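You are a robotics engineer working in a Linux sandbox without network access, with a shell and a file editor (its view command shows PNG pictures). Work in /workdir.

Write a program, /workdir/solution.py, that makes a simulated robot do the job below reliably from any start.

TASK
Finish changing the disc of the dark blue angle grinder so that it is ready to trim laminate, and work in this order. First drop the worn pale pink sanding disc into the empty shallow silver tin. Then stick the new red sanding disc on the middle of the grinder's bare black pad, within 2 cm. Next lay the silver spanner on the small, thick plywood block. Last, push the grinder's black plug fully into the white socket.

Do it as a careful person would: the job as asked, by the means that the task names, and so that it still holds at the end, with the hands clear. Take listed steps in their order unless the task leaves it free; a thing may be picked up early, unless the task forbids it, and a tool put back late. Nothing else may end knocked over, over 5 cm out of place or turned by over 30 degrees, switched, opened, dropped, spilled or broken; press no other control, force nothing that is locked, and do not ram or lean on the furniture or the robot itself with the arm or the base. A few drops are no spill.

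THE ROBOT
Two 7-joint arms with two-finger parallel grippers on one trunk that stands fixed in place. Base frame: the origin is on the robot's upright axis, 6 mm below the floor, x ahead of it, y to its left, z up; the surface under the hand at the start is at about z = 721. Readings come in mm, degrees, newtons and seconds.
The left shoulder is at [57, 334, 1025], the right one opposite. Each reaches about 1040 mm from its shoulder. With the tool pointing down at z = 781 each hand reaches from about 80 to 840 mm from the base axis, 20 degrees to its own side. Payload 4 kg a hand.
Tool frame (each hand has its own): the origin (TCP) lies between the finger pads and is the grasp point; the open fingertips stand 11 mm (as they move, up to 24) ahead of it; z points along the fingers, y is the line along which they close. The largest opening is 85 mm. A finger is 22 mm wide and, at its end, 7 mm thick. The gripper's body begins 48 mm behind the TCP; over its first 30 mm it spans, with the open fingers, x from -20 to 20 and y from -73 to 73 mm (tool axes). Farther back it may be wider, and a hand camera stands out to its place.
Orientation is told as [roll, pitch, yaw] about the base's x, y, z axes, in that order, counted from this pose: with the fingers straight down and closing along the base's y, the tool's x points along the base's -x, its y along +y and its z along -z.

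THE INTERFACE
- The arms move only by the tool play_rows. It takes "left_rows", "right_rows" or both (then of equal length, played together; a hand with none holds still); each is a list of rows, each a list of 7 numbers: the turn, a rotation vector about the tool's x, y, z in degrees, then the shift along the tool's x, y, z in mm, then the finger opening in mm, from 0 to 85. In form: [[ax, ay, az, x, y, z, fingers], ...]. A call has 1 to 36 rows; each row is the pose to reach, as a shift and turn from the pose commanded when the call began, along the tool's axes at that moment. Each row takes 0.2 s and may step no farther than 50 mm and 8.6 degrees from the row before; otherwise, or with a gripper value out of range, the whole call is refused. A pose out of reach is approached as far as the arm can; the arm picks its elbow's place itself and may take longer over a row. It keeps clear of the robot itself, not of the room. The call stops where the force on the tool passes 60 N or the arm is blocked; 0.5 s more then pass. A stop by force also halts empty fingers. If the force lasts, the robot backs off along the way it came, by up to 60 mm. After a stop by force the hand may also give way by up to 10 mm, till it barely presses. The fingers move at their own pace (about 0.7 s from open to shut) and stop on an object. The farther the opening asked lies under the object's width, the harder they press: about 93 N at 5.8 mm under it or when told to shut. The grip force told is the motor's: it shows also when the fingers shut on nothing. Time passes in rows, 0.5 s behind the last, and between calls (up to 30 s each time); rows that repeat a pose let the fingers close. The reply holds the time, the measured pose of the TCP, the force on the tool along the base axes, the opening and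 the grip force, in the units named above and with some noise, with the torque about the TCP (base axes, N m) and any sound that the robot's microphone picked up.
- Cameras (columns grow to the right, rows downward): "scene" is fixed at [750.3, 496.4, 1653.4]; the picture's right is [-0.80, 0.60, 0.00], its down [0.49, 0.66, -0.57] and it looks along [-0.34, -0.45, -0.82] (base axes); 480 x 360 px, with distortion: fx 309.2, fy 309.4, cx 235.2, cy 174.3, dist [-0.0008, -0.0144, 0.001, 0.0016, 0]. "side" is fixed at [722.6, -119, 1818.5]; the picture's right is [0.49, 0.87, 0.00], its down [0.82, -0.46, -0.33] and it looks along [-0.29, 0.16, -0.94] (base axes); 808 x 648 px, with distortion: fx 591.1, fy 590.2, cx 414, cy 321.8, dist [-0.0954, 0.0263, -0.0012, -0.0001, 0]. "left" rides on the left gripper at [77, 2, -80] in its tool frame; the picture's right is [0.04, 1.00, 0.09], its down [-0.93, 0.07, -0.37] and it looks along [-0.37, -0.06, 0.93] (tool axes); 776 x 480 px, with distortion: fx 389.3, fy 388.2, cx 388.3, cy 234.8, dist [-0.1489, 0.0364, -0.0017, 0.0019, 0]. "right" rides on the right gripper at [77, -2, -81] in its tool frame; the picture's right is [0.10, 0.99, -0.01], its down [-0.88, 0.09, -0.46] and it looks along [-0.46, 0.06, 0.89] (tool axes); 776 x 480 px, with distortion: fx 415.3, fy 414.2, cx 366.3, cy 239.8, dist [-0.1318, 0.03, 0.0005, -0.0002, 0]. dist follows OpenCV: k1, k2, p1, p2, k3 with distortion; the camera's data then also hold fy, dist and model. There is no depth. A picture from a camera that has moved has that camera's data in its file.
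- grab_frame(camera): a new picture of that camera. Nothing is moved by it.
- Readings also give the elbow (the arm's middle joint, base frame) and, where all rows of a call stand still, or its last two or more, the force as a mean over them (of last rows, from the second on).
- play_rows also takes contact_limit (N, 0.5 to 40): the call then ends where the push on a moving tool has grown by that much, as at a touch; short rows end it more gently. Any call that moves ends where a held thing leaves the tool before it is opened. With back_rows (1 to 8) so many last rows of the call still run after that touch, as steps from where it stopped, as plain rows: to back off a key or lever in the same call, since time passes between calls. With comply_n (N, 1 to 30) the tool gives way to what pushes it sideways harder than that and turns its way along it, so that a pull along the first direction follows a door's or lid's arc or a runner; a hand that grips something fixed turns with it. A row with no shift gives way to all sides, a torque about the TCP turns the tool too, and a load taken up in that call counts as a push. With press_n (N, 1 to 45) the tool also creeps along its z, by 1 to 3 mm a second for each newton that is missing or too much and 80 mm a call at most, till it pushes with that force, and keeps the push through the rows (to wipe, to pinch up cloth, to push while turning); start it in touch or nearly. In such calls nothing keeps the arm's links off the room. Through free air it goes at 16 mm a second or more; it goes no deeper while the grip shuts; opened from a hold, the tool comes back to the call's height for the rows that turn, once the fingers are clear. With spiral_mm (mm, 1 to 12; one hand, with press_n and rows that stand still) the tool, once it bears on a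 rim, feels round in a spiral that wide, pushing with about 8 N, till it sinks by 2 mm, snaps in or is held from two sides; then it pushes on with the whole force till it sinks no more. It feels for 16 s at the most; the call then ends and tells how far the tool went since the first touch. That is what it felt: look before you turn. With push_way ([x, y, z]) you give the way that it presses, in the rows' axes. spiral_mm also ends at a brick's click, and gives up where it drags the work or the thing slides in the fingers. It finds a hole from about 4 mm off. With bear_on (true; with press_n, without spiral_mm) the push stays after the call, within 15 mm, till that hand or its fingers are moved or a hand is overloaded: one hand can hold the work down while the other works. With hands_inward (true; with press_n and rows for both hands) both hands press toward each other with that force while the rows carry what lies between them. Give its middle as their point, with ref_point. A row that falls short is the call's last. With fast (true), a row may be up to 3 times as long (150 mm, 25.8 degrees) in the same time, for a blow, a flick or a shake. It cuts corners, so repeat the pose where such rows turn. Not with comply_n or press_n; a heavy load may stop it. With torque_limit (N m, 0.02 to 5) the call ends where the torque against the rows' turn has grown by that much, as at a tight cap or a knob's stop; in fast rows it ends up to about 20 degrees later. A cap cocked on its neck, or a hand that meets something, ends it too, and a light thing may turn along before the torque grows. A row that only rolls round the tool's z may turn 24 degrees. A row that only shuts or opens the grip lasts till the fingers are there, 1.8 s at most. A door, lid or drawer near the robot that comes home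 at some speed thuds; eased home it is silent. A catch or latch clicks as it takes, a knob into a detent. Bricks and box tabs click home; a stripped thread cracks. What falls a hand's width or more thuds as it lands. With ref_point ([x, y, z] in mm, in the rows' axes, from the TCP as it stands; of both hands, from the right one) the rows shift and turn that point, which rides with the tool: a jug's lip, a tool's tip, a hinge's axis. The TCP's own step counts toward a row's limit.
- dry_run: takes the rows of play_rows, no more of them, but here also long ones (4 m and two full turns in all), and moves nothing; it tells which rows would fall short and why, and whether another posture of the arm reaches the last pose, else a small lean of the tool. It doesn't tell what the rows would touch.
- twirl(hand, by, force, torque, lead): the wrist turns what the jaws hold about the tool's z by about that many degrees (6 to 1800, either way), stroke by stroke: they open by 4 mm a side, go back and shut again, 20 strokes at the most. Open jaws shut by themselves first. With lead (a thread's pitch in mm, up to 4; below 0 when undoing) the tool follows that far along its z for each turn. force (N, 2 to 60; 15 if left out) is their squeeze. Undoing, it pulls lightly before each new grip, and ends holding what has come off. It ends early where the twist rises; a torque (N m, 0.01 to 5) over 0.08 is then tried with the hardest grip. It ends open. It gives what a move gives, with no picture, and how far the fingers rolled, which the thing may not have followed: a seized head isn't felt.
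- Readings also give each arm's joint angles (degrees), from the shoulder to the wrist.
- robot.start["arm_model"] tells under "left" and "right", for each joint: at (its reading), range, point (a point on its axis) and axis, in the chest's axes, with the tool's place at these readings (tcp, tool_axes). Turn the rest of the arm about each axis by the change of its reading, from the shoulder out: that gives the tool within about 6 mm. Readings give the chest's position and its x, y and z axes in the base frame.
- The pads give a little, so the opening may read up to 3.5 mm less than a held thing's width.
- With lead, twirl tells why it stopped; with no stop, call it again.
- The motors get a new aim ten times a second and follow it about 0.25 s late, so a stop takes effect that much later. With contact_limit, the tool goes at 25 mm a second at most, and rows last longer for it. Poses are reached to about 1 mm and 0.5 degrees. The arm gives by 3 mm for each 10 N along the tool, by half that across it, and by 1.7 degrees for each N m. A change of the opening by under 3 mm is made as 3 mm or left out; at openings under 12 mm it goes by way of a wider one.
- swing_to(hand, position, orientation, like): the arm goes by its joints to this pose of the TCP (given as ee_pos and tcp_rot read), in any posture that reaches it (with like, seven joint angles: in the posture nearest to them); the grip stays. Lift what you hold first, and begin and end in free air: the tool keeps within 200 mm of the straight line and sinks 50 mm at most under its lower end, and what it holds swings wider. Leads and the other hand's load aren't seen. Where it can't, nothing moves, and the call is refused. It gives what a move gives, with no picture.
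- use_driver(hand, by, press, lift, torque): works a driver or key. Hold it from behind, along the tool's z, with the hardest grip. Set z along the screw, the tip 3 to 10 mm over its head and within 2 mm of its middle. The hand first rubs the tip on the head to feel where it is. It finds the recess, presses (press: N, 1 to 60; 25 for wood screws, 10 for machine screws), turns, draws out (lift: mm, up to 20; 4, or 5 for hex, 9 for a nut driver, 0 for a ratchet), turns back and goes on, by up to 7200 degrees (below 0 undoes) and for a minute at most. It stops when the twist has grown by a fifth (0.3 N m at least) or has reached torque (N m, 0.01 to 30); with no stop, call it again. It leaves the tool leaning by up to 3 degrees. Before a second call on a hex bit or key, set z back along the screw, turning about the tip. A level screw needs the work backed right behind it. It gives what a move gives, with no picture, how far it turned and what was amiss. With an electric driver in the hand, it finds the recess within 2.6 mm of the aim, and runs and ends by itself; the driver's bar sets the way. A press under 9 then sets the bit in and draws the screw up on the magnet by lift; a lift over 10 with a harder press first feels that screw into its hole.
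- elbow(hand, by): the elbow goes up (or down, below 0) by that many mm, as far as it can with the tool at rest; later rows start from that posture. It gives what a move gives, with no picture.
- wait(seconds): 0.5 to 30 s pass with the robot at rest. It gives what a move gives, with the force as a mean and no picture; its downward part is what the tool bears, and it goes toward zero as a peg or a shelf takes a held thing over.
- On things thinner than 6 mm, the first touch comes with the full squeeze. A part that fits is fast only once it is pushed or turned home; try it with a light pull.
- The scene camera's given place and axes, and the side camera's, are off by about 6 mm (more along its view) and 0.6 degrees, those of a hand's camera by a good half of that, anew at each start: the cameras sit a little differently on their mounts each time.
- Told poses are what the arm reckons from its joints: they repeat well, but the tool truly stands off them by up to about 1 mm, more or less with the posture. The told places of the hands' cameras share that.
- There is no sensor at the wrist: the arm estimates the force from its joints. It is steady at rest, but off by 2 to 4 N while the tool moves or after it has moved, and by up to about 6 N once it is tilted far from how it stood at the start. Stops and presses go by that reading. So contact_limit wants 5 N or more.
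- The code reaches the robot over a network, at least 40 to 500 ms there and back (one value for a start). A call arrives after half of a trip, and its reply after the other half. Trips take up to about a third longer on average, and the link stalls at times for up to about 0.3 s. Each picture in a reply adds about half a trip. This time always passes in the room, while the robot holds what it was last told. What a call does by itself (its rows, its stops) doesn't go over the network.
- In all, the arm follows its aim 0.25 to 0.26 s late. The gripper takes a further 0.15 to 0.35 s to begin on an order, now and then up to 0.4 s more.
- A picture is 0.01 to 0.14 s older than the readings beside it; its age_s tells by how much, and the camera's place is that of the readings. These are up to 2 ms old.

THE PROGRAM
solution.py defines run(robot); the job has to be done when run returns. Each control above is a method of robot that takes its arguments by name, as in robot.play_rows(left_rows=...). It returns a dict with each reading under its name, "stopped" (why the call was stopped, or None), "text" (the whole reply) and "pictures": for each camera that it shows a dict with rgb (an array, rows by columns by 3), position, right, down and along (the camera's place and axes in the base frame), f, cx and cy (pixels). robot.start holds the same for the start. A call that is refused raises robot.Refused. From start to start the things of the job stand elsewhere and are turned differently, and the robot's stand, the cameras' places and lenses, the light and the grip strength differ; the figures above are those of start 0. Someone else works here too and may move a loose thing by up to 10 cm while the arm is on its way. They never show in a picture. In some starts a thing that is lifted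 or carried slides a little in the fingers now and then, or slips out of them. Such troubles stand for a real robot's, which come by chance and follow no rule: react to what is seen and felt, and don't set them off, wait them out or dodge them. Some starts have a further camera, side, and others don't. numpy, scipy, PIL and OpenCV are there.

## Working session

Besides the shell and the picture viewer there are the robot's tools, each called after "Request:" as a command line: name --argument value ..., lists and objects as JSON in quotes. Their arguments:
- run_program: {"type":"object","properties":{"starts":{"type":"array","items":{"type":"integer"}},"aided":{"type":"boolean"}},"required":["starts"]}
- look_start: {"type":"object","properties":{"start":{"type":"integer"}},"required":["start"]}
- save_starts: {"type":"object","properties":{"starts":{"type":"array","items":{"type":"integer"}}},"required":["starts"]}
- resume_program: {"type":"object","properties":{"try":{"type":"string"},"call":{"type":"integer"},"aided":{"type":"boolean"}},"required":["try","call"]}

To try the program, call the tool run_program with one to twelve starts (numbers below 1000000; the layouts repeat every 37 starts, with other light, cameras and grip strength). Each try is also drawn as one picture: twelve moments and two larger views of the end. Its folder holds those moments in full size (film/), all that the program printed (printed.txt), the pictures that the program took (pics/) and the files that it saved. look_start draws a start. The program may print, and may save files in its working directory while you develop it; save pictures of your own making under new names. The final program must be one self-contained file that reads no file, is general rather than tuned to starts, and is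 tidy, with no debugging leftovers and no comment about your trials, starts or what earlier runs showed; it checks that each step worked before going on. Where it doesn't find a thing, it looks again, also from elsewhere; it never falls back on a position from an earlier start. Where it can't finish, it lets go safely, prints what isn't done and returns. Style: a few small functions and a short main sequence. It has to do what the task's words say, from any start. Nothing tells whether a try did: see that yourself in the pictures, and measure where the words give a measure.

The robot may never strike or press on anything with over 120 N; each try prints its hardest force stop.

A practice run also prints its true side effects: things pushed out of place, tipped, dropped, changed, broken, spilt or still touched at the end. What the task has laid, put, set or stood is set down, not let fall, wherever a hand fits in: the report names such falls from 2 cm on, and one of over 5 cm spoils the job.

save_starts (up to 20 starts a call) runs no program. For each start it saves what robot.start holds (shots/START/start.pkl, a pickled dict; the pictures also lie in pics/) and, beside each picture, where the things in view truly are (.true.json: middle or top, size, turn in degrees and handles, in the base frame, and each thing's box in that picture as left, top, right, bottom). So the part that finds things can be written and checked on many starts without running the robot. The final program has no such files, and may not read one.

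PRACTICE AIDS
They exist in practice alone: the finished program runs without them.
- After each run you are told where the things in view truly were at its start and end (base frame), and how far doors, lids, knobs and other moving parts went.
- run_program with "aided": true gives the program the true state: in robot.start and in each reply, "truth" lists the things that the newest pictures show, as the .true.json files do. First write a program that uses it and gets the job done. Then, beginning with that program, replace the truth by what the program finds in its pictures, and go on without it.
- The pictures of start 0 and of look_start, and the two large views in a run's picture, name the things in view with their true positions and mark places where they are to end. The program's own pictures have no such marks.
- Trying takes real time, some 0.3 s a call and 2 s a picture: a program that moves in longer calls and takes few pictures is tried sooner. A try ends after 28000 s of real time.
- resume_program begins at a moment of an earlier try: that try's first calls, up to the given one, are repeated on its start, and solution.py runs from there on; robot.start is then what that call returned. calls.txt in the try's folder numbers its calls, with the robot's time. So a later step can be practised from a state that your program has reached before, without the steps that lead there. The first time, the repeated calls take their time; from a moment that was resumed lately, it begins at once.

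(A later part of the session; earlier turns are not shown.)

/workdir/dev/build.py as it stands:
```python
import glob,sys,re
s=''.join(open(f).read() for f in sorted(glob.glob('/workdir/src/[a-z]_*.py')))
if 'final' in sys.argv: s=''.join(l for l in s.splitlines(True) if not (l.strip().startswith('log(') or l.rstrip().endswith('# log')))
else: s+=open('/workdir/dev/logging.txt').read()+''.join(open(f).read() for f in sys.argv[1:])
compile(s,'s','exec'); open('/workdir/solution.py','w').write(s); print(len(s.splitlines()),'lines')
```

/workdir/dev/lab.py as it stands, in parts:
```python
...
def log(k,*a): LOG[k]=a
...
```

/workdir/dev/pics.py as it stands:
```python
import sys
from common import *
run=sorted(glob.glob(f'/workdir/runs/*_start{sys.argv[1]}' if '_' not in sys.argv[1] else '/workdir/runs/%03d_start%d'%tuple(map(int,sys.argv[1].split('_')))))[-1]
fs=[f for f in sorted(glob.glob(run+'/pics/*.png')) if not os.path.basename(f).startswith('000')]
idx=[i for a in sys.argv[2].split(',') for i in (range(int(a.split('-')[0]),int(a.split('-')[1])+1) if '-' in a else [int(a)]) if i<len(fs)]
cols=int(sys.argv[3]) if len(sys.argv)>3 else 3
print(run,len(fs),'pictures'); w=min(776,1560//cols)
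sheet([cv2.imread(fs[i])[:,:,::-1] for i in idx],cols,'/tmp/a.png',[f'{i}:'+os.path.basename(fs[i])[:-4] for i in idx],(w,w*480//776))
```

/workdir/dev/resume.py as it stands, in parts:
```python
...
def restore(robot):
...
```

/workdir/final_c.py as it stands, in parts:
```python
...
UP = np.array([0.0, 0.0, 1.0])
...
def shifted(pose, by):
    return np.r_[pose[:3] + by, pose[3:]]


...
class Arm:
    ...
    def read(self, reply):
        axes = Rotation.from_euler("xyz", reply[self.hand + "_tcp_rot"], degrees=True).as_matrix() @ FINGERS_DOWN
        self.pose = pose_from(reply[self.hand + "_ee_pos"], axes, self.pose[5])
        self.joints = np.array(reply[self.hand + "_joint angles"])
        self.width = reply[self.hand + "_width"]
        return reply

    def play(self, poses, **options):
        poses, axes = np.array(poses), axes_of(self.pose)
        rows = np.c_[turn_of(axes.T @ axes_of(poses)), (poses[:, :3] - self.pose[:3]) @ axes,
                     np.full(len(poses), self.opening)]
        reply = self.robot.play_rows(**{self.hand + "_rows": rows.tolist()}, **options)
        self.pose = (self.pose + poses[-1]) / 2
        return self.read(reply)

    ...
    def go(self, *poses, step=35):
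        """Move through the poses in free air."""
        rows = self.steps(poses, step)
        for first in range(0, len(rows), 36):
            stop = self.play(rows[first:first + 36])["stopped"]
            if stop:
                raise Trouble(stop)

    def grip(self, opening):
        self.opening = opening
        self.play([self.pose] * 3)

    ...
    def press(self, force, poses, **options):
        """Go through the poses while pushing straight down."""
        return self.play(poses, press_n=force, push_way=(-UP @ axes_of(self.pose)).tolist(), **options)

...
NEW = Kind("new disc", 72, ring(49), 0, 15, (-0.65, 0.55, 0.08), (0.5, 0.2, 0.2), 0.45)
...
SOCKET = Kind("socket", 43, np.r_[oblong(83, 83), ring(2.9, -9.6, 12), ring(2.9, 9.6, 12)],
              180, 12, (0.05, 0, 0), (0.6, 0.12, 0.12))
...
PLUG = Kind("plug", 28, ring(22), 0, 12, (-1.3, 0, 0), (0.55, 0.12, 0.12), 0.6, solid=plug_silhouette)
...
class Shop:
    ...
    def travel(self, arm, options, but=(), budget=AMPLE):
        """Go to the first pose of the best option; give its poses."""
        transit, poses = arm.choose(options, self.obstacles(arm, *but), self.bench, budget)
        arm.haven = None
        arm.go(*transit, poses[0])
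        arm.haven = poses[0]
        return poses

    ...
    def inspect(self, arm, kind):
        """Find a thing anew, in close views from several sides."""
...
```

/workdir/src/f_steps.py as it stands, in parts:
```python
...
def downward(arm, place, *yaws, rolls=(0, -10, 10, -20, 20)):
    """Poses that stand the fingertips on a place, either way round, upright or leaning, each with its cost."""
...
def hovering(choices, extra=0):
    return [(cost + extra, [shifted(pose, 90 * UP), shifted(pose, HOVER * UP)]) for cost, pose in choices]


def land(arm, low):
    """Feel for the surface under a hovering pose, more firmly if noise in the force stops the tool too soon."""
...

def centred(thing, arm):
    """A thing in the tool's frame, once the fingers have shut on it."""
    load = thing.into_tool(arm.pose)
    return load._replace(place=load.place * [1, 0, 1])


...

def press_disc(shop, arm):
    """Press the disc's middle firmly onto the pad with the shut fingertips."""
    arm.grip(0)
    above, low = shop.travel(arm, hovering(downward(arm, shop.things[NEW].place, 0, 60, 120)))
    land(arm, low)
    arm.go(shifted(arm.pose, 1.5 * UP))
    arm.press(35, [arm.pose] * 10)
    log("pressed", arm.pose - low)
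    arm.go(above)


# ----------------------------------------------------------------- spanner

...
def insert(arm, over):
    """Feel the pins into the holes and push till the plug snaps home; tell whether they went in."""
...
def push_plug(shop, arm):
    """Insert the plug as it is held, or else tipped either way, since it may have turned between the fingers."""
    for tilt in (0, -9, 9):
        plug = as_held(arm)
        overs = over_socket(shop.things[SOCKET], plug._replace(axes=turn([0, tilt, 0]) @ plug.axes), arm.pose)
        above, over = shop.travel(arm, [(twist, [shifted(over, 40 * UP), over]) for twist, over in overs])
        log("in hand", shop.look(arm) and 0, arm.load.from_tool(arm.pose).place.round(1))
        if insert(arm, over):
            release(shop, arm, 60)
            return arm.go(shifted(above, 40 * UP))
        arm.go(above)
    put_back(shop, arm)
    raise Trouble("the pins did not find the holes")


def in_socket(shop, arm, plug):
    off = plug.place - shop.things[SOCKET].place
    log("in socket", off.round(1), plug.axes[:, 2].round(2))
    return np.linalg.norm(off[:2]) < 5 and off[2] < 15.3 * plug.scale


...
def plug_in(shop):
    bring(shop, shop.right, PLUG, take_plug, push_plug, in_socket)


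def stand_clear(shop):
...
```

```bash
cd /workdir; cat src/e_shop.py; cat src/d_plug.py; python3 dev/pics.py 74_171 54,55,56,57,58,59 3
```

```text
# ----------------------------------------------------------- the workplace

class Shop:
    """The robot at its bench, and what it knows of the things there."""

    # x, y, yaw and forward lean of the left hand; the leaning views tell how deep the camera sits on its mount
    OVERVIEW = [(440, 380, 10, 0), (440, 200, 0, 0), (370, 60, 0, 0), (470, 60, 80, 0), (560, 120, 110, 22),
                (670, 230, 180, 35), (620, 350, 250, 25), (480, 440, 275, 0), (400, 500, 30, 0)]
    AREA = (570, -30), (310, 620)

    def __init__(self, robot):
        self.robot, self.things, self.stands = robot, {}, {}
        self.left, self.right = self.arms = Arm(robot, "left"), Arm(robot, "right")
        self.bench = self.scale = self.views = None
        self.snags = []             # the tins that the cord runs round
        self.spanner_budget = 90    # small at first: a push is better than an awkward hold

    def other(self, arm):
        return self.right if arm is self.left else self.left

    def look(self, arm):
        return View(arm, self.robot.grab_frame(camera=arm.hand)["pictures"][arm.hand])

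    def overview(self, z=1140):
        """Views from high above each free arm's half of the bench; the arms begin and end parked."""
        views = []
        for arm, (x, y, yaw, lean) in itertools.product(self.arms, self.OVERVIEW):
            if not arm.load:
                arm.go(pose_at([x, arm.side * y, z + lean], arm.side * yaw, lean))
                views.append(self.look(arm))
        return views

    def survey(self):
        """Find the bench and all on it; for what is not seen at first, look again from higher up."""
        for arm in self.arms:
            arm.go(at_height(arm.pose, max(arm.pose[2], 1100)))
            arm.unwind(pose_at([430, arm.side * 280, 1120]))
            arm.go(pose_at([450, arm.side * 450, 1140], arm.side * 30))
        views = self.overview()
        try:
            self.take_stock(views)
        except Unseen:
            self.take_stock(views + self.overview(1200))

    def take_stock(self, views):
        self.bench = calibrate(views, self.arms)
        for kind in (PAD, GRINDER, WORN, NEW, TIN, TUB, BOTTLE, BLOCK, SOCKET, SPANNER, PLUG):
            area = (self.things[PAD].place, (220, 220)) if kind is GRINDER else self.AREA
            heights = self.bench + kind.height + 7.0 * np.arange(-(kind.height // 60), kind.height // 60 + 1)
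            self.locate(kind, views, *area, heights, self.scale if kind in (PLUG, SPANNER, GRINDER) else None)
            self.scale = self.things[PAD].scale
        views = self.unhidden(PLUG, views)
        self.snags = [stand for stand in self.stands.values() if cord_runs_round(stand, views, self.bench)]
        log("snags", len(self.snags))

    def unhidden(self, kind, views):
        """The views without the parts where tall things would hide this kind."""
        tall = [self.posts_of(other)[0] for other in self.things
                if other is not kind and (other.height > 50 or other is BOTTLE)]
        tall += [stand.post(self.bench) for stand in self.stands.values()]
        return [view.without(tall) for view in views] if kind.height < 30 else views

    def locate(self, kind, views, centre, reach, heights, scale):
        thing = self.things[kind] = find(kind, self.unhidden(kind, views), centre, reach, heights, scale)
        if kind in (WORN, NEW) and abs(thing.place[2] - self.bench - kind.height) < 15:
            if not any(gaps(thing.place, [under.post()]) < 8 for under in (self.things[PAD], *self.stands.values())):
                self.stands[kind] = find_stand(thing, views)
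                log("stand", self.stands[kind].place.round())
        return thing

    def posts_of(self, kind):
        """The room that a thing takes up."""
        thing, pad, foot, size = self.things[kind], self.things[PAD], self.bench, self.scale
        if kind is BOTTLE:
            return [[*thing.place[:2], foot, foot + 280 * size, 46 * size],
                    [*thing.place[:2], foot + 240 * size, foot + 285 * size, 72 * size]]
        if kind is GRINDER:
            way = size * unit((thing.place - pad.place)[:2])
            return [[*pad.place[:2] + way * along, foot, foot + 70 * size, 36 * size] for along in (70, 125, 180, 235)]
        if kind is PAD:
            carcass = [*pad.place[:2] + np.multiply(size, [-10, 290]), foot, foot + 160 * size, 195 * size]
            return [pad.post(foot), carcass]
        if kind in (BLOCK, SOCKET):
            length, width, _ = thing.scale * kind.outline[:, :3].max(0) - 20
            spots = [thing.place + thing.axes @ [x * length, y * width, 0] for x in (-1, 0, 1) for y in (-1, 1)]
            return [[x, y, foot, top, 23] for x, y, top in spots]
        if kind in (SPANNER, PLUG):
            return []
        return [thing.post(thing.place[2] if kind in (WORN, NEW) else foot)]

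    def obstacles(self, arm, *but):
        """Posts for the bench, the robot's beam, trunk and shoulders, the other arm and the things."""
        posts = [[0, 0, 0, self.bench, 2000], [-1870, 0, 0, 741, 2000], [0, 0, 0, 2000, 50],
                 [57, 334, 0, 1090, 55], [57, -334, 0, 1090, 55]]
        posts += [stand.post(self.bench) for stand in self.stands.values()]
        for kind in self.things:
            if kind not in (*but, arm.load and arm.load.kind):
                posts += self.posts_of(kind)
        return posts + self.other(arm).posts()

    def travel(self, arm, options, but=(), budget=AMPLE):
        """Go to the first pose of the best option; give its poses."""
        transit, poses = arm.choose(options, self.obstacles(arm, *but), self.bench, budget)
        arm.haven = None
        arm.go(*transit, poses[0])
        arm.haven = poses[0]
        return poses

    def park(self, arm):
        """Take an arm out of the way, and back to its usual posture."""
        poses = [pose_at([420, arm.side * 480, 1140], arm.side * yaw) for yaw in (70, 130, 190, 10, 250, -50, 310)]
        if np.abs(arm.pose - poses[0]).max() > 50:
            self.travel(arm, [(abs(pose[5] - poses[0][5]), [pose]) for pose in poses])
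            if not arm.load and (np.abs(arm.joints - ELBOW_OUT)[1:] > [40, 40, 90, 90, 90, 180]).any():
                arm.unwind(*poses[:4])

    def look_at(self, arm, target, way, earlier):
        """A view of the target along about this bearing, unlike the earlier views and with nothing in between."""
        def options():
            for yaw, slant, (far, swing) in itertools.product(arm.side * np.arange(-60, 301, 20), (32, 17, 47),
                                                              [(290, 0), (370, 0), (490, 0), (290, -45), (290, 45)]):
                sight = axes_of(pose_at(target, 0, slant, yaw + swing))[:, 2]
                hidden = (gaps(target - np.linspace(70, far, 12)[:, None] * sight, posts).min(1) < 20).sum()
                alike = sum(max(0, 0.5 - np.linalg.norm(sight - unit(target - view.place))) for view in earlier)
                cost = abs(wrap(yaw + swing - way)) / 2 + abs(yaw - arm.pose[5]) / 40 + abs(slant - 32) + abs(swing) / 2
                pose = pose_at(target - far * sight, yaw, slant - 27 - abs(swing) / 5 + 12 * bool(arm.load), yaw)
                yield cost + (far - 290) / 5 + 25 * hidden + 250 * alike, [by_point(pose, [77, 0, -80])]

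        if not arm.load and arm.opening < WIDE:
            arm.grip(WIDE)
        posts = self.obstacles(arm)
        self.travel(arm, options())
        return self.look(arm)

    def look_round(self, arm, target, turns):
        self.views, ways = [], bearing(target - arm.pivots[1]) + arm.side * np.array(turns)
        for way in sorted(ways, reverse=bool(arm.pose[5] > ways.mean())):
            self.views.append(self.look_at(arm, target, way, self.views))

    def whereabouts(self, arm, kind, heights, scale):
        """Where a thing may be: in its last place, else at the best matches around that in views from high above."""
        last = self.things[kind].place
        yield last
        self.park(arm)
        matches = search(kind, self.unhidden(kind, self.overview()), last, (200, 200), heights, scale)
        yield from (match.place for match in matches if match.support > 0.05)

    def inspect(self, arm, kind):
        """Find a thing anew, in close views from several sides."""
        levels = {WORN: range(2, 140, 9), NEW: range(2, 140, 9), SPANNER: (4, 21), PLUG: (18, 30, 42, 58)}
        heights = self.bench + self.scale * np.array(levels.get(kind, [kind.height]))
        scale = self.scale if kind is SPANNER else self.things[kind].scale
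        for place in self.whereabouts(arm, kind, heights, scale):
            with contextlib.suppress(Unseen):
                for _ in range(3):
                    self.look_round(arm, place, (0, 90, 180, 270) if kind is PLUG else (0, 70, 140))
                    thing = self.locate(kind, self.views, place, (130, 130), heights, scale)
                    if np.linalg.norm((thing.place - place)[:2]) < 50:
                        return thing
                    place = thing.place
        raise Unseen(f"the {kind.name} is not to be found")

    def recheck(self, arm, kind):
        """A thing as it is now, if the latest close views show that it has been moved."""
        return self.things[kind] if has_stayed(self.things[kind], self.views) else self.inspect(arm, kind)

    def approach(self, arm, kind, plan, opening=0, budget=AMPLE):
        """Go to where plan(thing) begins, till a look from there shows that the thing has stayed in its place."""
        moved = np.inf
        for _ in range(4):
            thing = self.things[kind]
            if not arm.load:
                arm.grip(opening)
            poses = self.travel(arm, plan(thing), [] if arm.load else [kind], budget)
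            if has_stayed(thing, [self.look(arm)]) or moved < 5:
                return poses
            moved = apart(self.inspect(arm, kind), thing)
        raise Trouble(f"the {kind.name} does not stay in its place")


def plug_silhouette(eye):
    """The outline of the plug's rounded body and of its cord sleeve, seen from a point in its own
    axes: x along the row of pins, y away from the cord, z away from the pins."""
    core, rounding = np.array([11.7, 13.6, 5.8]), 4.9
    ways = np.r_[np.eye(3), -np.eye(3)]
    outward, across = unit(np.cross(ways, eye)), 1 - np.abs(ways)
    rims = np.array(list(itertools.product((-1, 1), repeat=3)))[:, None] * core * across + rounding * outward
    spread = (rims * outward).sum(2) / ((eye - rims) * unit(eye * across)).sum(2).clip(1)
    rims = rims[spread.argmax(0), range(6)]
    edge = np.repeat(range(6), [7, 7, 4] * 2)
    along = np.concatenate([np.linspace(-1, 1, count) for count in [7, 7, 4] * 2])[:, None]
    side = np.repeat([1, 4], 5)
    sleeve = 4.8 * outward[side] + [[0, -y, 2] for y in (23, 25, 27, 29, 31) * 2]
    return np.c_[np.r_[rims[edge] + along * ways[edge] * core, sleeve], ways[np.r_[edge, side]]]


PLUG = Kind("plug", 28, ring(22), 0, 12, (-1.3, 0, 0), (0.55, 0.12, 0.12), 0.6, solid=plug_silhouette)


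def best_fits(guesses, views, slack, reaches):
    return sorted((fit(guess, views, slack, reaches) for guess in guesses), key=lambda thing: -thing.support)


def pins_seen(plug, views):
    """How clearly the views show two thin rods where the plug would have its pins."""
    pins = plug.place + plug.scale * np.array([[x, 0, -z] for x in (-9.4, 9.4) for z in range(16, 28, 2)]) @ plug.axes.T
    contrasts = []
    for view in views:
        across = unit(np.cross(plug.axes[:, 2], view.place - plug.place))
        colours, free = view.sample(pins[:, None] + np.linspace(-4, 4, 9)[:, None] * across)
        light = colours[..., 0]
        rod = np.maximum(light.max(1) - light[:, [0, -1]].max(1), light[:, [0, -1]].min(1) - light.min(1))
        contrasts.append(np.median(rod * free.min(1)))
    return np.mean(contrasts)


def fit_plug(place, views, scale):
    """The plug's whole pose, whichever way it lies."""
    views = [view for view in views if view.sample(place[None, None])[1].all()] or views
    slack = [15, 15, 15, 30, 30, 30, 0.01]
    tilts = [[0, 0, 0], [40, 0, 0], [-40, 0, 0], [0, 40, 0], [0, -40, 0], [85, 0, 0], [0, 85, 0]]
    plugs = best_fits((Thing(PLUG, place, turn(UP * yaw) @ turn(tilt), scale)
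                       for yaw in range(0, 360, 30) for tilt in tilts), views, slack, (10, 7, 4, 2))
    plugs = best_fits((plug._replace(axes=plug.axes @ swap) for plug in plugs[:3]
                       for swap in Rotation.create_group("O").as_matrix()), views, slack, (5, 3, 2, 1))
    plugs = best_fits((plugs[0]._replace(axes=plugs[0].axes @ turn(UP * yaw) * [flip, 1, flip])
                       for yaw in (0, 90, 180, 270) for flip in (1, -1)), views, slack[:6] + [0.04], (3, 2, 1))
    log("flips", " ".join("%.2f/%.2f/%.3f" % (p.axes[2, 2], p.support, pins_seen(p, views)) for p in plugs))
    return max(plugs, key=lambda plug: plug.support + 3 * pins_seen(plug, views) + 0.1 * plug.axes[2, 2])


def align_holes(socket, views):
    """The square socket turned so that both its holes are dark: a cord across it can pass for one."""
    def lightness(axes):
        holes = socket.place + socket.scale * np.outer([-9.6, 9.6], axes[:, 0])
        colours, free = map(np.array, zip(*[view.sample(holes[None]) for view in views]))
        return ((colours[..., 0] * free).sum(0) / (free.sum(0) + 0.1)).max()

    axes = min(socket.axes, socket.axes @ turn(90 * UP), key=lightness)
    log("holes", lightness(socket.axes).round(2), lightness(socket.axes @ turn(90 * UP)).round(2))
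    return fit(socket._replace(axes=axes), views, [5, 5, 5, 0, 0, 3, 0.02], (3, 2, 1))


def find(kind, views, centre, reach, heights, scale):
    """The best match for a kind in a part of the bench, at one of these heights."""
    matches = []
    count, spacing = {SPANNER: (10, 8), PLUG: (8, 12)}.get(kind, (3, 25))
    for rough in search(kind, views, centre, reach, heights, scale, count, spacing):
        if rough.support > max([0.03] + [score for score, _ in matches]):
            thing = (fit_plug(rough.place, views, scale) if kind is PLUG else
                     fit(rough, views, [20, 20, min(10, kind.height / 3), 0, 0, 10, 0.03 if scale else 0.1]))
            if kind is SOCKET:
                thing = align_holes(thing, views)
            log("find", kind.name, len(views), thing.place.round(1), "%.2f %.2f scale %.2f" % (rough.support, thing.support, thing.scale))
            if thing.support > kind.least:
                matches.append((rough.support * thing.support ** kind.parts, thing))
    if not matches:
        raise Unseen(f"the {kind.name} is not to be seen")
    return max(matches, key=lambda match: match[0])[1]


def rim_under(disc, guesses, views):
    """The best fit for a round thing whose rim shows from under a disc."""
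    views = [view.without([np.add(disc.post(disc.place[2]), [0, 0, 0, 0, 1])]) for view in views]
    return best_fits(guesses, views, [20, 20, 1, 0, 0, 0, 0.01], (5, 3, 2, 1))[0]


def find_stand(disc, views):
    """The tin that a disc lies on: a narrow one hidden under the new disc, a wider one under the worn."""
    if disc.kind is NEW:
        return disc._replace(scale=0.73 * disc.scale)
    return rim_under(disc, [disc._replace(place=disc.place + 20 * way, scale=1.09 * disc.scale)
                            for way in heading(np.arange(0, 360, 20))], views)


def cord_runs_round(stand, views, bench):
    """Whether a thin dark line crosses the spokes on the far side of a tin."""
    spokes = (stand.radius + np.arange(3, 130))[:, None, None] * heading(np.arange(-50, 51, 5))
    colours, free = map(np.array, zip(*[view.sample(spokes + [*stand.place[:2], bench + 6]) for view in views]))
    beside = np.where(free, colours[..., 0], -9)
    line = np.minimum(beside[:, :-16], beside[:, 16:]) - np.where(free, beside, 9)[:, 8:-8]
    return np.percentile(line.max((0, 1)), 25) > 0.4


def has_stayed(thing, views):
    seen = fit(thing, views, [10, 10, 0, 0, 0, 3, 0.01])
    log("stayed", thing.kind.name, (seen.place - thing.place)[:2].round(1), round(seen.support, 2))
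    return seen.support > thing.kind.least and apart(seen, thing) < 10
/workdir/runs/074_start171 59 pictures
```

```bash
cd /workdir/dev; cat > /tmp/body.txt <<'EOF'


def run(robot):
    shop = restore(robot); arm = shop.right
    socket = shop.things[SOCKET]
    s = shop.things[PLUG].scale
    arm.grip(0)
    above, low = shop.travel(arm, hovering(downward(arm, socket.place + 25 * s * UP, 0, 60, 120)))
    land(arm, low)
    print("landed", (arm.pose - low).round(1))
    arm.go(shifted(arm.pose, 1.5 * UP))
    for f in (20, 35, 45, 45):
        r = arm.press(f, [arm.pose] * 10)
        print(f, (arm.pose - low).round(1), r["right_ft_force"], r.get("heard"), r["stopped"])
    for k in range(3):
        r = arm.play([shifted(arm.pose, -2 * UP)] * 4)
        print((arm.pose - low).round(1), r["right_ft_force"], r.get("heard"), r["stopped"])
        if r["stopped"]: break
    arm.go(above)
    in_socket(shop, arm, shop.inspect(arm, PLUG))
EOF
python3 resume.py 74_171 58 /tmp/body.txt
```

```text
1396 lines
```

Request:
resume_program --try "074_start171" --call 195

```text
start 171: the program ran to its end; ended at 574 s after 22 calls; force stops 1, the hardest at 62 N; side effects: none; picture: runs/075_start171/film.png
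truly, at the start (base frame, mm): used sanding disc middle [502.0, -49.0, 810.0], turned 95.0 degrees; shallow tin middle [674.0, -65.0, 724.0], turned 63.0 degrees; new coarse disc middle [478.0, 130.0, 763.0], turned 95.0 degrees; grinder pad face top [626.0, 418.0, 794.0], turned 95.0 degrees; spanner middle [681.0, 116.0, 704.0], turned 48.0 degrees; plywood block middle [444.0, 236.0, 709.0], turned -178.0 degrees; grinder plug middle [397.0, -232.0, 720.0], turned 100.0 degrees; socket middle [392.0, -342.0, 729.0], turned 95.0 degrees; glue spreader middle [622.0, 286.0, 968.0], turned 78.0 degrees; wood stain tin middle [520.0, -43.0, 755.0], turned 95.0 degrees; cut-off glue bottle middle [622.0, 286.0, 834.0], turned 53.0 degrees; claw hammer middle [552.0, -330.0, 713.0], turned 102.0 degrees; laminate chip middle [631.0, -222.0, 701.0], turned 148.0 degrees; amber screw tub middle [709.0, -181.0, 737.0], turned 95.0 degrees; small wax polish tin middle [478.0, 131.0, 731.0], turned 95.0 degrees; grinder pad middle [626.0, 418.0, 788.0], turned to 0.0 degrees (shut 0.0, open 360.0)
truly, at the end (base frame, mm): used sanding disc middle [679.0, -65.0, 705.0], turned 91.0 degrees; shallow tin middle [674.0, -65.0, 724.0], turned 62.0 degrees; new coarse disc middle [619.0, 417.0, 794.0], turned 52.0 degrees; grinder pad face top [627.0, 416.0, 794.0], turned 94.0 degrees; spanner middle [449.0, 236.0, 721.0], turned 3.0 degrees; plywood block middle [444.0, 236.0, 709.0], turned -178.0 degrees; grinder plug middle [392.0, -342.0, 743.0], turned 96.0 degrees; socket middle [392.0, -342.0, 729.0], turned 95.0 degrees; claw hammer middle [552.0, -330.0, 713.0], turned 102.0 degrees; glue spreader middle [622.0, 286.0, 968.0], turned 78.0 degrees; laminate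 chip middle [631.0, -222.0, 701.0], turned 148.0 degrees; white edging strip middle [511.0, -709.0, 701.0], turned -93.0 degrees; white drawer front middle [709.0, -362.0, 707.0], turned 78.0 degrees; grey drawer front middle [622.0, -650.0, 707.0], turned 88.0 degrees; grinder pad middle [627.0, 416.0, 788.0], turned to 1.2 degrees (shut 0.0, open 360.0); cut-off glue bottle middle [622.0, 286.0, 834.0], turned 53.0 degrees
truly, parts that move: grinder pad turns from 0 (shut) to 360 (open) degrees: 0 at the start, 0 to 1.2 on the way, 1.2 at the end; grinder switch slides from 0 (shut) to 10 (open) mm: 0 at the start, 0 to 0 on the way, 0 at the end
landed [ -0.1   0.2 -16.7  -0.1  -0.1   0.1]
20 [  0.2  -0.1 -17.3  -0.   -0.1   0.1] [-0.3, 1.8, 20.3] None None
35 [  0.2  -0.1 -17.4  -0.1  -0.2   0.1] [-3.1, 1.5, 35.2] None None
45 [  0.2  -0.1 -17.4  -0.1  -0.3   0.2] [-4.7, 1.4, 45.2] None None
45 [  0.2  -0.1 -17.4  -0.1  -0.3   0.2] [-4.7, 1.3, 45.3] None None
[  0.2  -0.1 -17.5  -0.2  -0.3   0.2] [-5.6, 1.3, 50.1] None None
[  0.2  -0.1 -17.5  -0.2  -0.3   0.2] [-6.5, 1.3, 55.1] None None
[  1.1  -0.8 -17.5  -0.1  -0.3   0.2] [2.3, 1.2, 5.6] None stopped in row 3 (right hand): the force on the tool passed its limit at 62 N (the readings are from after the stop); the commanded pose is now the measured one
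```

```bash
cd /workdir/dev; tail -4 ../runs/075_start171/log.txt; cat > /tmp/body.txt <<'EOF'


def run(robot):
    shop = restore(robot); arm = shop.right
    print(robot.start["text"][:1500] if "text" in robot.start else robot.start.keys())
    def tr():
        r = robot.grab_frame(camera="right")
        print([(t.get("name"), t.get("middle")) for t in r["truth"] if "plug" in t.get("name") or "socket" in t.get("name")])
    p0 = arm.pose
    r = arm.play([shifted(arm.pose, -4 * UP)] * 4)
    print((arm.pose - p0).round(1), r["right_ft_force"], r.get("heard"), r["stopped"])
    tr()
    r = arm.press(2, [arm.pose] * 4)
    print((arm.pose - p0).round(1), r["right_ft_force"], r.get("heard"), r["stopped"])
    tr()
EOF
python3 resume.py 74_171 54 /tmp/body.txt
```

```text
  568 c20 p3 choose right [ 380. -412.  926.    5.   -1. -280.] cost 7 gap 155 (25) play 27
  574 c22 p4 flips 1.00/0.83/0.034 -0.99/0.80/0.012 -1.00/0.63/0.017 1.00/0.60/0.031 -0.96/0.33/0.022 0.96/0.33/0.018 -0.97/0.32/0.024 0.97/0.32/0.027
  574 c22 p4 find plug 4 [ 392.5 -342.2  751.2] 0.20 0.83 scale 0.97
  574 c22 p4 in socket [-0.1  0.  13. ] [0. 0. 1.]
1391 lines
```

Request:
resume_program --try "074_start171" --call 182 --aided true

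```text
start 171: the program ran to its end; ended at 490 s after 4 calls; force stops 0; side effects: grinder plug is still touched; picture: runs/076_start171/film.png
truly, at the start (base frame, mm): used sanding disc middle [502.0, -49.0, 810.0], turned 95.0 degrees; shallow tin middle [674.0, -65.0, 724.0], turned 63.0 degrees; new coarse disc middle [478.0, 130.0, 763.0], turned 95.0 degrees; grinder pad face top [626.0, 418.0, 794.0], turned 95.0 degrees; spanner middle [681.0, 116.0, 704.0], turned 48.0 degrees; plywood block middle [444.0, 236.0, 709.0], turned -178.0 degrees; grinder plug middle [397.0, -232.0, 720.0], turned 100.0 degrees; socket middle [392.0, -342.0, 729.0], turned 95.0 degrees; glue spreader middle [622.0, 286.0, 968.0], turned 78.0 degrees; wood stain tin middle [520.0, -43.0, 755.0], turned 95.0 degrees; cut-off glue bottle middle [622.0, 286.0, 834.0], turned 53.0 degrees; claw hammer middle [552.0, -330.0, 713.0], turned 102.0 degrees; laminate chip middle [631.0, -222.0, 701.0], turned 148.0 degrees; amber screw tub middle [709.0, -181.0, 737.0], turned 95.0 degrees; small wax polish tin middle [478.0, 131.0, 731.0], turned 95.0 degrees; grinder pad middle [626.0, 418.0, 788.0], turned to 0.0 degrees (shut 0.0, open 360.0)
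truly, at the end (base frame, mm): used sanding disc middle [679.0, -65.0, 705.0], turned 91.0 degrees; shallow tin middle [674.0, -65.0, 724.0], turned 62.0 degrees; new coarse disc middle [619.0, 417.0, 794.0], turned 52.0 degrees; grinder pad face top [627.0, 416.0, 794.0], turned 94.0 degrees; spanner middle [449.0, 236.0, 721.0], turned 3.0 degrees; plywood block middle [444.0, 236.0, 709.0], turned -178.0 degrees; grinder plug middle [392.0, -343.0, 746.0], turned 95.0 degrees; socket middle [392.0, -342.0, 729.0], turned 95.0 degrees; claw hammer middle [552.0, -330.0, 713.0], turned 102.0 degrees; laminate chip middle [631.0, -222.0, 701.0], turned 148.0 degrees; white drawer front middle [709.0, -362.0, 707.0], turned 78.0 degrees; wood stain tin middle [520.0, -43.0, 755.0], turned 95.0 degrees; glue spreader middle [622.0, 286.0, 968.0], turned 78.0 degrees; amber screw tub middle [709.0, -181.0, 737.0], turned 95.0 degrees; grey drawer front middle [622.0, -650.0, 707.0], turned 88.0 degrees; white edging strip middle [511.0, -709.0, 701.0], turned -93.0 degrees
truly, parts that move: grinder pad turns from 0 (shut) to 360 (open) degrees: 0 at the start, 0 to 1.2 on the way, 1.2 at the end; grinder switch slides from 0 (shut) to 10 (open) mm: 0 at the start, 0 to 0 on the way, 0 at the end
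time_s: 485.8
left_ee_pos: [419.3, 479.8, 1139.6]
left_tcp_rot: [0.0, -0.1, 69.9]
left_ft_force: [1.1, 0.8, 1.1]
left_mean force: [1.37, 0.7, 1.1]
left_ft_torque: [-0.03, 0.08, 0.13]
left_width: 84.8
left_grasp_force: 0.0
left_joint angles: [-56.9, 15.2, -46.9, 76.6, 11.2, 92.9, 121.7]
left_elbow: [112.1, 422.8, 1431.9]
right_ee_pos: [404.0, -335.7, 771.5]
right_tcp_rot: [22.5, -28.2, 173.7]
right_ft_force: [-1.0, 3.2, 42.3]
right_mean force: [-1.33, 3.22, 43.98]
right_ft_torque: [0.35, 0.51, -0.15]
right_width: 38.8
right_grasp_force: 83.7
right_joint angles: [16.7, 51.6, 9.1, 95.6, 8.3, 65.7, -15.1]
right_elbow: [378.0, -240.1, 1285.1]
right joints allow a turn about the tool's z of: [230.0, -250.0]
chest position: [-0.8, 0.5, 1024.7]
chest axes: [[1.0, 0.0, 0.0006], [0.0, 1.0, -0.0005], [-0.0006, 0.0005, 1.0]]
[ 0.  -0.1  0.   0.1  0.1  0.1] [-2.0, 3.0, 51.9] None None
[('grinder plug', None), ('socket', None)]
[-0.4  0.2  0.4 -0.3 -0.5 -0.3] [4.7, 4.8, 0.6] None None
[('grinder plug', None), ('socket', None)]
```

```bash
cd /workdir; cp -r src src_074; python3 - <<'EOF'
import sys; sys.path.insert(0,'/workdir/dev')
from ed import *
f='/workdir/src/f_steps.py'
s=open(f).read()
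old=s[s.index('def press_disc'):s.index('# ----------------------------------------------------------------- spanner')]
s=s.replace(old,'')
s=s.replace('''def centred(thing, arm):''','''def press_on(shop, arm, place, force):
    """Press on a place with the shut fingertips."""
    arm.grip(0)
    above, low = shop.travel(arm, hovering(downward(arm, place, 0, 60, 120)))
    land(arm, low)
    arm.go(shifted(arm.pose, 1.5 * UP))
    log("pressed", arm.press(force, [arm.pose] * 10).get("heard"), (arm.pose - low).round(1))  # XX
    arm.go(above)


def centred(thing, arm):''')
s=s.replace('''    log("pressed", arm.press(force, [arm.pose] * 10).get("heard"), (arm.pose - low).round(1))  # XX
''','''    arm.press(force, [arm.pose] * 10)
    log("pressed", (arm.pose - low).round(1))
''')
s=s.replace('    press_disc(shop, arm)\n','    press_on(shop, arm, shop.things[NEW].place, 35)\n')
s=s.replace('''            return arm.go(shifted(above, 40 * UP))
''','''            arm.go(shifted(above, 40 * UP))
            return press_on(shop, arm, shop.things[SOCKET].place + 25 * plug.scale * UP, 45)
''')
s=s.replace('''    """Insert the plug as it is held, or else tipped either way, since it may have turned between the fingers."""''',
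'''    """Insert the plug as it is held, or else tipped either way, since it may have turned between the fingers.
    A skewed grip can hold it short of home, so it gets a last push on its back."""''')
open(f,'w').write(s)
EOF
diff src_074/f_steps.py src/f_steps.py; cd dev; cat > /tmp/body.txt <<'EOF'


def run(robot):
    shop = restore(robot)
    plug_in(shop)
    stand_clear(shop)
EOF
python3 resume.py 74_171 54 /tmp/body.txt
```

```text
45a46,56
> def press_on(shop, arm, place, force):
>     """Press on a place with the shut fingertips."""
>     arm.grip(0)
>     above, low = shop.travel(arm, hovering(downward(arm, place, 0, 60, 120)))
>     land(arm, low)
>     arm.go(shifted(arm.pose, 1.5 * UP))
>     arm.press(force, [arm.pose] * 10)
>     log("pressed", (arm.pose - low).round(1))
>     arm.go(above)
> 
> 
176,186d186
< def press_disc(shop, arm):
<     """Press the disc's middle firmly onto the pad with the shut fingertips."""
<     arm.grip(0)
<     above, low = shop.travel(arm, hovering(downward(arm, shop.things[NEW].place, 0, 60, 120)))
<     land(arm, low)
<     arm.go(shifted(arm.pose, 1.5 * UP))
<     arm.press(35, [arm.pose] * 10)
<     log("pressed", arm.pose - low)
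<     arm.go(above)
< 
< 
356c356,357
<     """Insert the plug as it is held, or else tipped either way, since it may have turned between the fingers."""
---
>     """Insert the plug as it is held, or else tipped either way, since it may have turned between the fingers.
>     A skewed grip can hold it short of home, so it gets a last push on its back."""
364c365,366
<             return arm.go(shifted(above, 40 * UP))
---
>             arm.go(shifted(above, 40 * UP))
>             return press_on(shop, arm, shop.things[SOCKET].place + 25 * plug.scale * UP, 45)
442c444
<     press_disc(shop, arm)
---
>     press_on(shop, arm, shop.things[NEW].place, 35)
1384 lines
```

Request:
resume_program --try "074_start171" --call 176

```text
start 171: the program ran to its end; ended at 554 s after 30 calls; force stops 0; side effects: none; picture: runs/077_start171/film.png
truly, at the start (base frame, mm): used sanding disc middle [502.0, -49.0, 810.0], turned 95.0 degrees; shallow tin middle [674.0, -65.0, 724.0], turned 63.0 degrees; new coarse disc middle [478.0, 130.0, 763.0], turned 95.0 degrees; grinder pad face top [626.0, 418.0, 794.0], turned 95.0 degrees; spanner middle [681.0, 116.0, 704.0], turned 48.0 degrees; plywood block middle [444.0, 236.0, 709.0], turned -178.0 degrees; grinder plug middle [397.0, -232.0, 720.0], turned 100.0 degrees; socket middle [392.0, -342.0, 729.0], turned 95.0 degrees; glue spreader middle [622.0, 286.0, 968.0], turned 78.0 degrees; wood stain tin middle [520.0, -43.0, 755.0], turned 95.0 degrees; cut-off glue bottle middle [622.0, 286.0, 834.0], turned 53.0 degrees; claw hammer middle [552.0, -330.0, 713.0], turned 102.0 degrees; laminate chip middle [631.0, -222.0, 701.0], turned 148.0 degrees; amber screw tub middle [709.0,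 -181.0, 737.0], turned 95.0 degrees; small wax polish tin middle [478.0, 131.0, 731.0], turned 95.0 degrees; grinder pad middle [626.0, 418.0, 788.0], turned to 0.0 degrees (shut 0.0, open 360.0)
truly, at the end (base frame, mm): used sanding disc middle [679.0, -65.0, 705.0], turned 91.0 degrees; shallow tin middle [674.0, -65.0, 724.0], turned 62.0 degrees; new coarse disc middle [619.0, 417.0, 794.0], turned 52.0 degrees; grinder pad face top [627.0, 416.0, 794.0], turned 94.0 degrees; spanner middle [449.0, 236.0, 721.0], turned 3.0 degrees; plywood block middle [444.0, 236.0, 709.0], turned -178.0 degrees; grinder plug middle [392.0, -342.0, 743.0], turned 96.0 degrees; socket middle [392.0, -342.0, 729.0], turned 95.0 degrees; glue spreader middle [622.0, 286.0, 968.0], turned 78.0 degrees; grinder pad middle [627.0, 416.0, 788.0], turned to 1.2 degrees (shut 0.0, open 360.0); cut-off glue bottle middle [622.0, 286.0, 834.0], turned 53.0 degrees; angle grinder middle [514.0, 411.0, 734.0], turned 3.0 degrees; grinder switch middle [537.0, 380.0, 728.0], slid to 0.0 (shut 0.0, open 10.0)
truly, parts that move: grinder pad turns from 0 (shut) to 360 (open) degrees: 0 at the start, 0 to 1.2 on the way, 1.2 at the end; grinder switch slides from 0 (shut) to 10 (open) mm: 0 at the start, 0 to 0 on the way, 0 at the end
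no snap
```

```bash
cd /workdir; cat runs/077_start171/log.txt | cut -c1-200; echo; grep -n -iE "spanner|TROUBLE|grasp|land|push" runs/074_start169/log.txt | grep -v "find spanner" | cut -c1-200
```

```text
  463 c0 p0 as held [-20.2   0.   11.7] 39.6 0.961 0.85
  463 c0 p0 choose right [ 404. -334.  832.  -21.   29. -181.] cost 0 gap 23 (29) play 44
  465 c2 p0    load [ 392.1 -341.9  813.9] w 39.6
  465 c2 p1 in hand 0 [ 392.1 -341.9  813.9]
  477 c5 p1    . right [ 404.2 -334.4  773.   -23.8   29.  -180.9] w 39.6 F [1.2, 0.6, 1.1]  stopped in row 5 (right hand): it sank and bears again, or is held from two sides; the commanded pose is no
  477 c5 p1 spiral [ -0.   -0.  -19.3  -2.7   0.3  -0.2]
  480 c6 p1 press [  0.3  -0.  -19.6  -2.8   0.8  -0.2]
  488 c7 p1    . right [ 404.  -335.6  771.7  -20.3   29.1 -180.6] w 38.8 F [-2.2, 1.2, 44.2]  
  488 c7 p1 rock [ -0.2  -1.2 -20.6   0.7   0.4   0.1]
  492 c8 p1 comply [ -0.6  -1.1 -20.5   0.8  -0.2  -0.1]
  494 c9 p1 TROUBLE no snap
  502 c13 p1 choose right [ 393. -342.  876.    0.   -0. -180.] cost 0 gap 42 (25) play 18
  516 c16 p1    . right [ 392.1 -341.6  787.3   -0.1   -0.2 -180.1] w 0.0 F [0.6, 3.7, 0.3] snap stopped in row 11 (right hand): the force on the tool changed by as much as was asked; the commanded po
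  516 c16 p1 land True -1.1
  520 c18 p1 pressed [  0.1   0.6 -17.6  -0.1  -0.3  -0.1]
  524 c20 p1 choose right [ 380. -412.  927.    5.   -1. -280.] cost 7 gap 106 (26) play 25
  529 c22 p2 choose right [ 462. -343.  927.   -0.    5. -180.] cost 3 gap 156 (29) play 37
  534 c24 p3 choose right [ 404. -274.  927.   -5.    1. -100.] cost 6 gap 156 (29) play 32
  539 c26 p4 choose right [ 369. -343.  939.   -0.   10.    0.] cost 29 gap 157 (29) play 10
  546 c28 p5 flips 1.00/0.83/0.024 -0.99/0.82/0.036 -1.00/0.63/0.045 1.00/0.63/0.023 0.99/0.33/0.021 1.00/0.33/0.031 -1.00/0.32/0.016 -0.99/0.30/0.015
  546 c28 p5 find plug 4 [ 392.7 -342.1  751.3] 0.20 0.83 scale 0.97
  546 c28 p5 in socket [ 0.1  0.1 13.1] [0.   0.01 1.  ]
  546 c28 p5 choose right [ 420. -480. 1140.    0.   -0.  -70.] cost 0 gap 175 (4) play 19

32:  126 c54 p22    grasp [459.5 -71.9 823.6  14.8 -83.5  99.7] w 1.3
33:  132 c58 p22    grasp [459.8 -72.1 823.5  14.8 -83.9  99.8] w 1.3
51:  191 c84 p31    grasp [451.2  89.8 784.   42.3 -73.5 120. ] w 1.3
52:  198 c88 p31    grasp [452.2  89.5 783.9  42.5 -73.8 119.7] w 1.3
65:  253 c107 p35 land True 0.2
83:  297 c122 p39 stayed spanner [-1. -0.] 0.33
85:  309 c124 p39 land True -2.0
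86:  311 c125 p39    grasp [704.6 109.3 730.6   0.1  -0.2 167.3] w 0.0
87:  311 c125 p39 TROUBLE spanner the fingers missed the spanner
102:  344 c137 p43 stayed spanner [-0.2  0.1] 0.33
104:  355 c139 p43 land True -2.4
105:  357 c140 p43    grasp [702.8 109.1 730.3  -0.1   0.1 167.3] w 0.0
106:  357 c140 p43 TROUBLE spanner the fingers missed the spanner
121:  390 c153 p47 stayed spanner [ 0.1 -0.1] 0.31
123:  401 c155 p47 land True -1.7
124:  403 c156 p47    grasp [699.3 109.5 726.3   0.    0.1 167. ] w 17.9
129:  422 c161 p48 land True -0.3
160:  505 c193 p59    grasp [ 410.7 -199.8  747.4   -1.     0.8 -293.7] w 33.3
```

```bash
cd /workdir; sed -n 1,3p runs/074_start169/log.txt | cut -c1-200; sed -n 66,128p runs/074_start169/log.txt | cut -c1-170; python3 dev/pics.py 74_169 36,38,40,42,44,46 3
```

```text
   67 c42 p18 find grinder pad 18 [668.9 395.6 792. ] 0.49 0.96 scale 0.96
   67 c42 p18 find grinder 18 [529.7 394.1 741.4] 0.22 0.50 scale 0.96
   67 c42 p18 find worn disc 18 [516.2 -62.5 812.2] 0.72 0.87 scale 0.93
  257 c109 p35    . left [679.9 396.  815.3   0.4  -1.4 179.9] w 0.0 F [2.6, 0.5, 35.3] click 
  257 c109 p35 pressed [  9.36117591   0.73975969 -22.70600149   0.39759578  -1.40067332  -0.09511282]
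  258 c110 p35 choose left [ 420.  480. 1140.    0.   -0.   70.] cost 0 gap 27 (18) play 23
  265 c112 p35 choose left [758.  79. 890.  -9.  -5. 120.] cost 23 gap 23 (18) play 13
  272 c114 p36 choose left [681.  75. 878.   2.  -5.  20.] cost 18 gap 40 (18) play 32
  277 c116 p37 choose left [734. 168. 878.  -5.  -1. 280.] cost 60 gap 16 (18) play 7
  288 c119 p38 find spanner 3 [746.4  99.4 705.1] 0.45 0.49 scale 0.93
  288 c119 p38 find spanner 3 [769.5  93.1 704.3] 0.31 0.46 scale 0.96
  288 c119 p38 find spanner 3 [745.6  85.5 704.6] 0.30 0.28 scale 0.91
  288 c119 p38 find spanner 3 [744.6 113.1 704.7] 0.28 0.31 scale 1.00
  288 c119 p38 find spanner 3 [730.1 104.4 703.8] 0.22 0.45 scale 0.95
  288 c119 p38 find spanner 3 [762.1  69.6 704.1] 0.21 0.21 scale 1.00
  288 c119 p38 find spanner 3 [766.8 105.1 704.7] 0.21 0.28 scale 0.90
  288 c119 p38 find spanner 3 [788.7  88.7 704.6] 0.20 0.38 scale 0.96
  288 c119 p38 find spanner 3 [724.6  89.1 703.9] 0.17 0.19 scale 1.01
  288 c119 p38 find spanner 3 [703.4  98.1 704.6] 0.16 0.14 scale 1.01
  292 c120 p38 choose left [703. 109. 815.   0.  -0. 167.] cost 58 gap 12 (15) play 32
  297 c122 p39 stayed spanner [-1. -0.] 0.33
  309 c124 p39    . left [703.6 108.4 727.1  -0.6  -0.3 167.3] w 32.0 F [-0.5, 2.4, -1.3]  stopped in row 14 (left hand): the force on the tool changed by as much as was 
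  309 c124 p39 land True -2.0
  311 c125 p39    grasp [704.6 109.3 730.6   0.1  -0.2 167.3] w 0.0
  311 c125 p39 TROUBLE spanner the fingers missed the spanner
  318 c128 p39 choose left [758.  80. 890.  -9.  -5. 120.] cost 17 gap 51 (15) play 13
  321 c130 p40 choose left [693.  54. 878.   3.  -4.  40.] cost 8 gap 68 (18) play 27
  326 c132 p41 choose left [734. 168. 878.  -5.  -1. 280.] cost 56 gap 9 (18) play 27
  335 c134 p42 find spanner 3 [745.1  99.5 705. ] 0.43 0.53 scale 0.93
  335 c134 p42 find spanner 3 [773.4  93.  704.6] 0.29 0.42 scale 1.00
  335 c134 p42 find spanner 3 [744.2  85.7 704.4] 0.27 0.30 scale 0.91
  335 c134 p42 find spanner 3 [742.9 113.2 704.8] 0.23 0.29 scale 1.01
  335 c134 p42 find spanner 3 [724.9 105.1 704. ] 0.22 0.41 scale 1.01
  335 c134 p42 find spanner 3 [720.6  87.4 704.4] 0.21 0.11 scale 0.92
  335 c134 p42 find spanner 3 [766.7 103.7 703.9] 0.21 0.30 scale 0.91
  335 c134 p42 find spanner 3 [762.4  72.9 704.4] 0.20 0.22 scale 1.00
  335 c134 p42 find spanner 3 [792.5  88.1 704.8] 0.20 0.36 scale 1.01
  335 c134 p42 find spanner 3 [703.6 109.6 704.8] 0.17 0.35 scale 1.01
  338 c135 p42 choose left [701. 110. 815.   0.  -0. 167.] cost 57 gap 13 (15) play 32
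  344 c137 p43 stayed spanner [-0.2  0.1] 0.33
  355 c139 p43    . left [701.6 108.9 727.4  -0.2  -0.2 167.2] w 31.7 F [0.0, 1.2, 1.8]  stopped in row 12 (left hand): the force on the tool changed by as much as was as
  355 c139 p43 land True -2.4
  357 c140 p43    grasp [702.8 109.1 730.3  -0.1   0.1 167.3] w 0.0
  357 c140 p43 TROUBLE spanner the fingers missed the spanner
  363 c143 p43 choose left [757.  80. 890.  -9.  -5. 120.] cost 17 gap 54 (15) play 14
  366 c145 p44 choose left [691.  55. 878.   3.  -4.  40.] cost 8 gap 68 (18) play 27
  371 c147 p45 choose left [733. 168. 878.  -5.  -1. 280.] cost 53 gap 19 (18) play 8
  381 c150 p46 find spanner 3 [743.5  99.6 705. ] 0.45 0.60 scale 0.93
  381 c150 p46 find spanner 3 [771.2  92.9 704.4] 0.29 0.44 scale 1.00
  381 c150 p46 find spanner 3 [742.6  86.1 704.6] 0.28 0.28 scale 0.91
  381 c150 p46 find spanner 3 [741.3 113.  704.8] 0.24 0.29 scale 1.00
  381 c150 p46 find spanner 3 [764.8 103.8 703.8] 0.22 0.28 scale 0.91
  381 c150 p46 find spanner 3 [722.4 105.  704.5] 0.21 0.41 scale 1.01
  381 c150 p46 find spanner 3 [787.   88.9 704.6] 0.20 0.35 scale 0.96
  381 c150 p46 find spanner 3 [760.8  71.5 704.1] 0.19 0.21 scale 1.01
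  381 c150 p46 find spanner 3 [718.6  91.6 704.4] 0.19 0.13 scale 0.96
  381 c150 p46 find spanner 3 [701.7 109.6 704.6] 0.19 0.35 scale 1.00
  385 c151 p46 choose left [700. 110. 815.   0.  -0. 167.] cost 56 gap 13 (15) play 33
  390 c153 p47 stayed spanner [ 0.1 -0.1] 0.31
  401 c155 p47    . left [700.3 109.  726.7   0.   -0.  167. ] w 32.3 F [0.3, 0.8, -1.0]  stopped in row 11 (left hand): the force on the tool changed by as much as was a
  401 c155 p47 land True -1.7
  403 c156 p47    grasp [699.3 109.5 726.3   0.    0.1 167. ] w 17.9
  405 c157 p47 choose left [378. 228. 832.   0.  -0. 207.] cost 17 gap 16 (18) play 11
  411 c159 p47    load [417.2 245.6 807.9] w 17.9
  411 c159 p48 stayed plywood block [-0.5  0.5] 0.59
  422 c161 p48    . left [378.8 227.5 741.9  -0.    0.2 206.7] w 17.9 F [0.3, -0.5, -0.3]  stopped in row 13 (left hand): the force on the tool changed by as much as was 
/workdir/runs/074_start169 64 pictures
```

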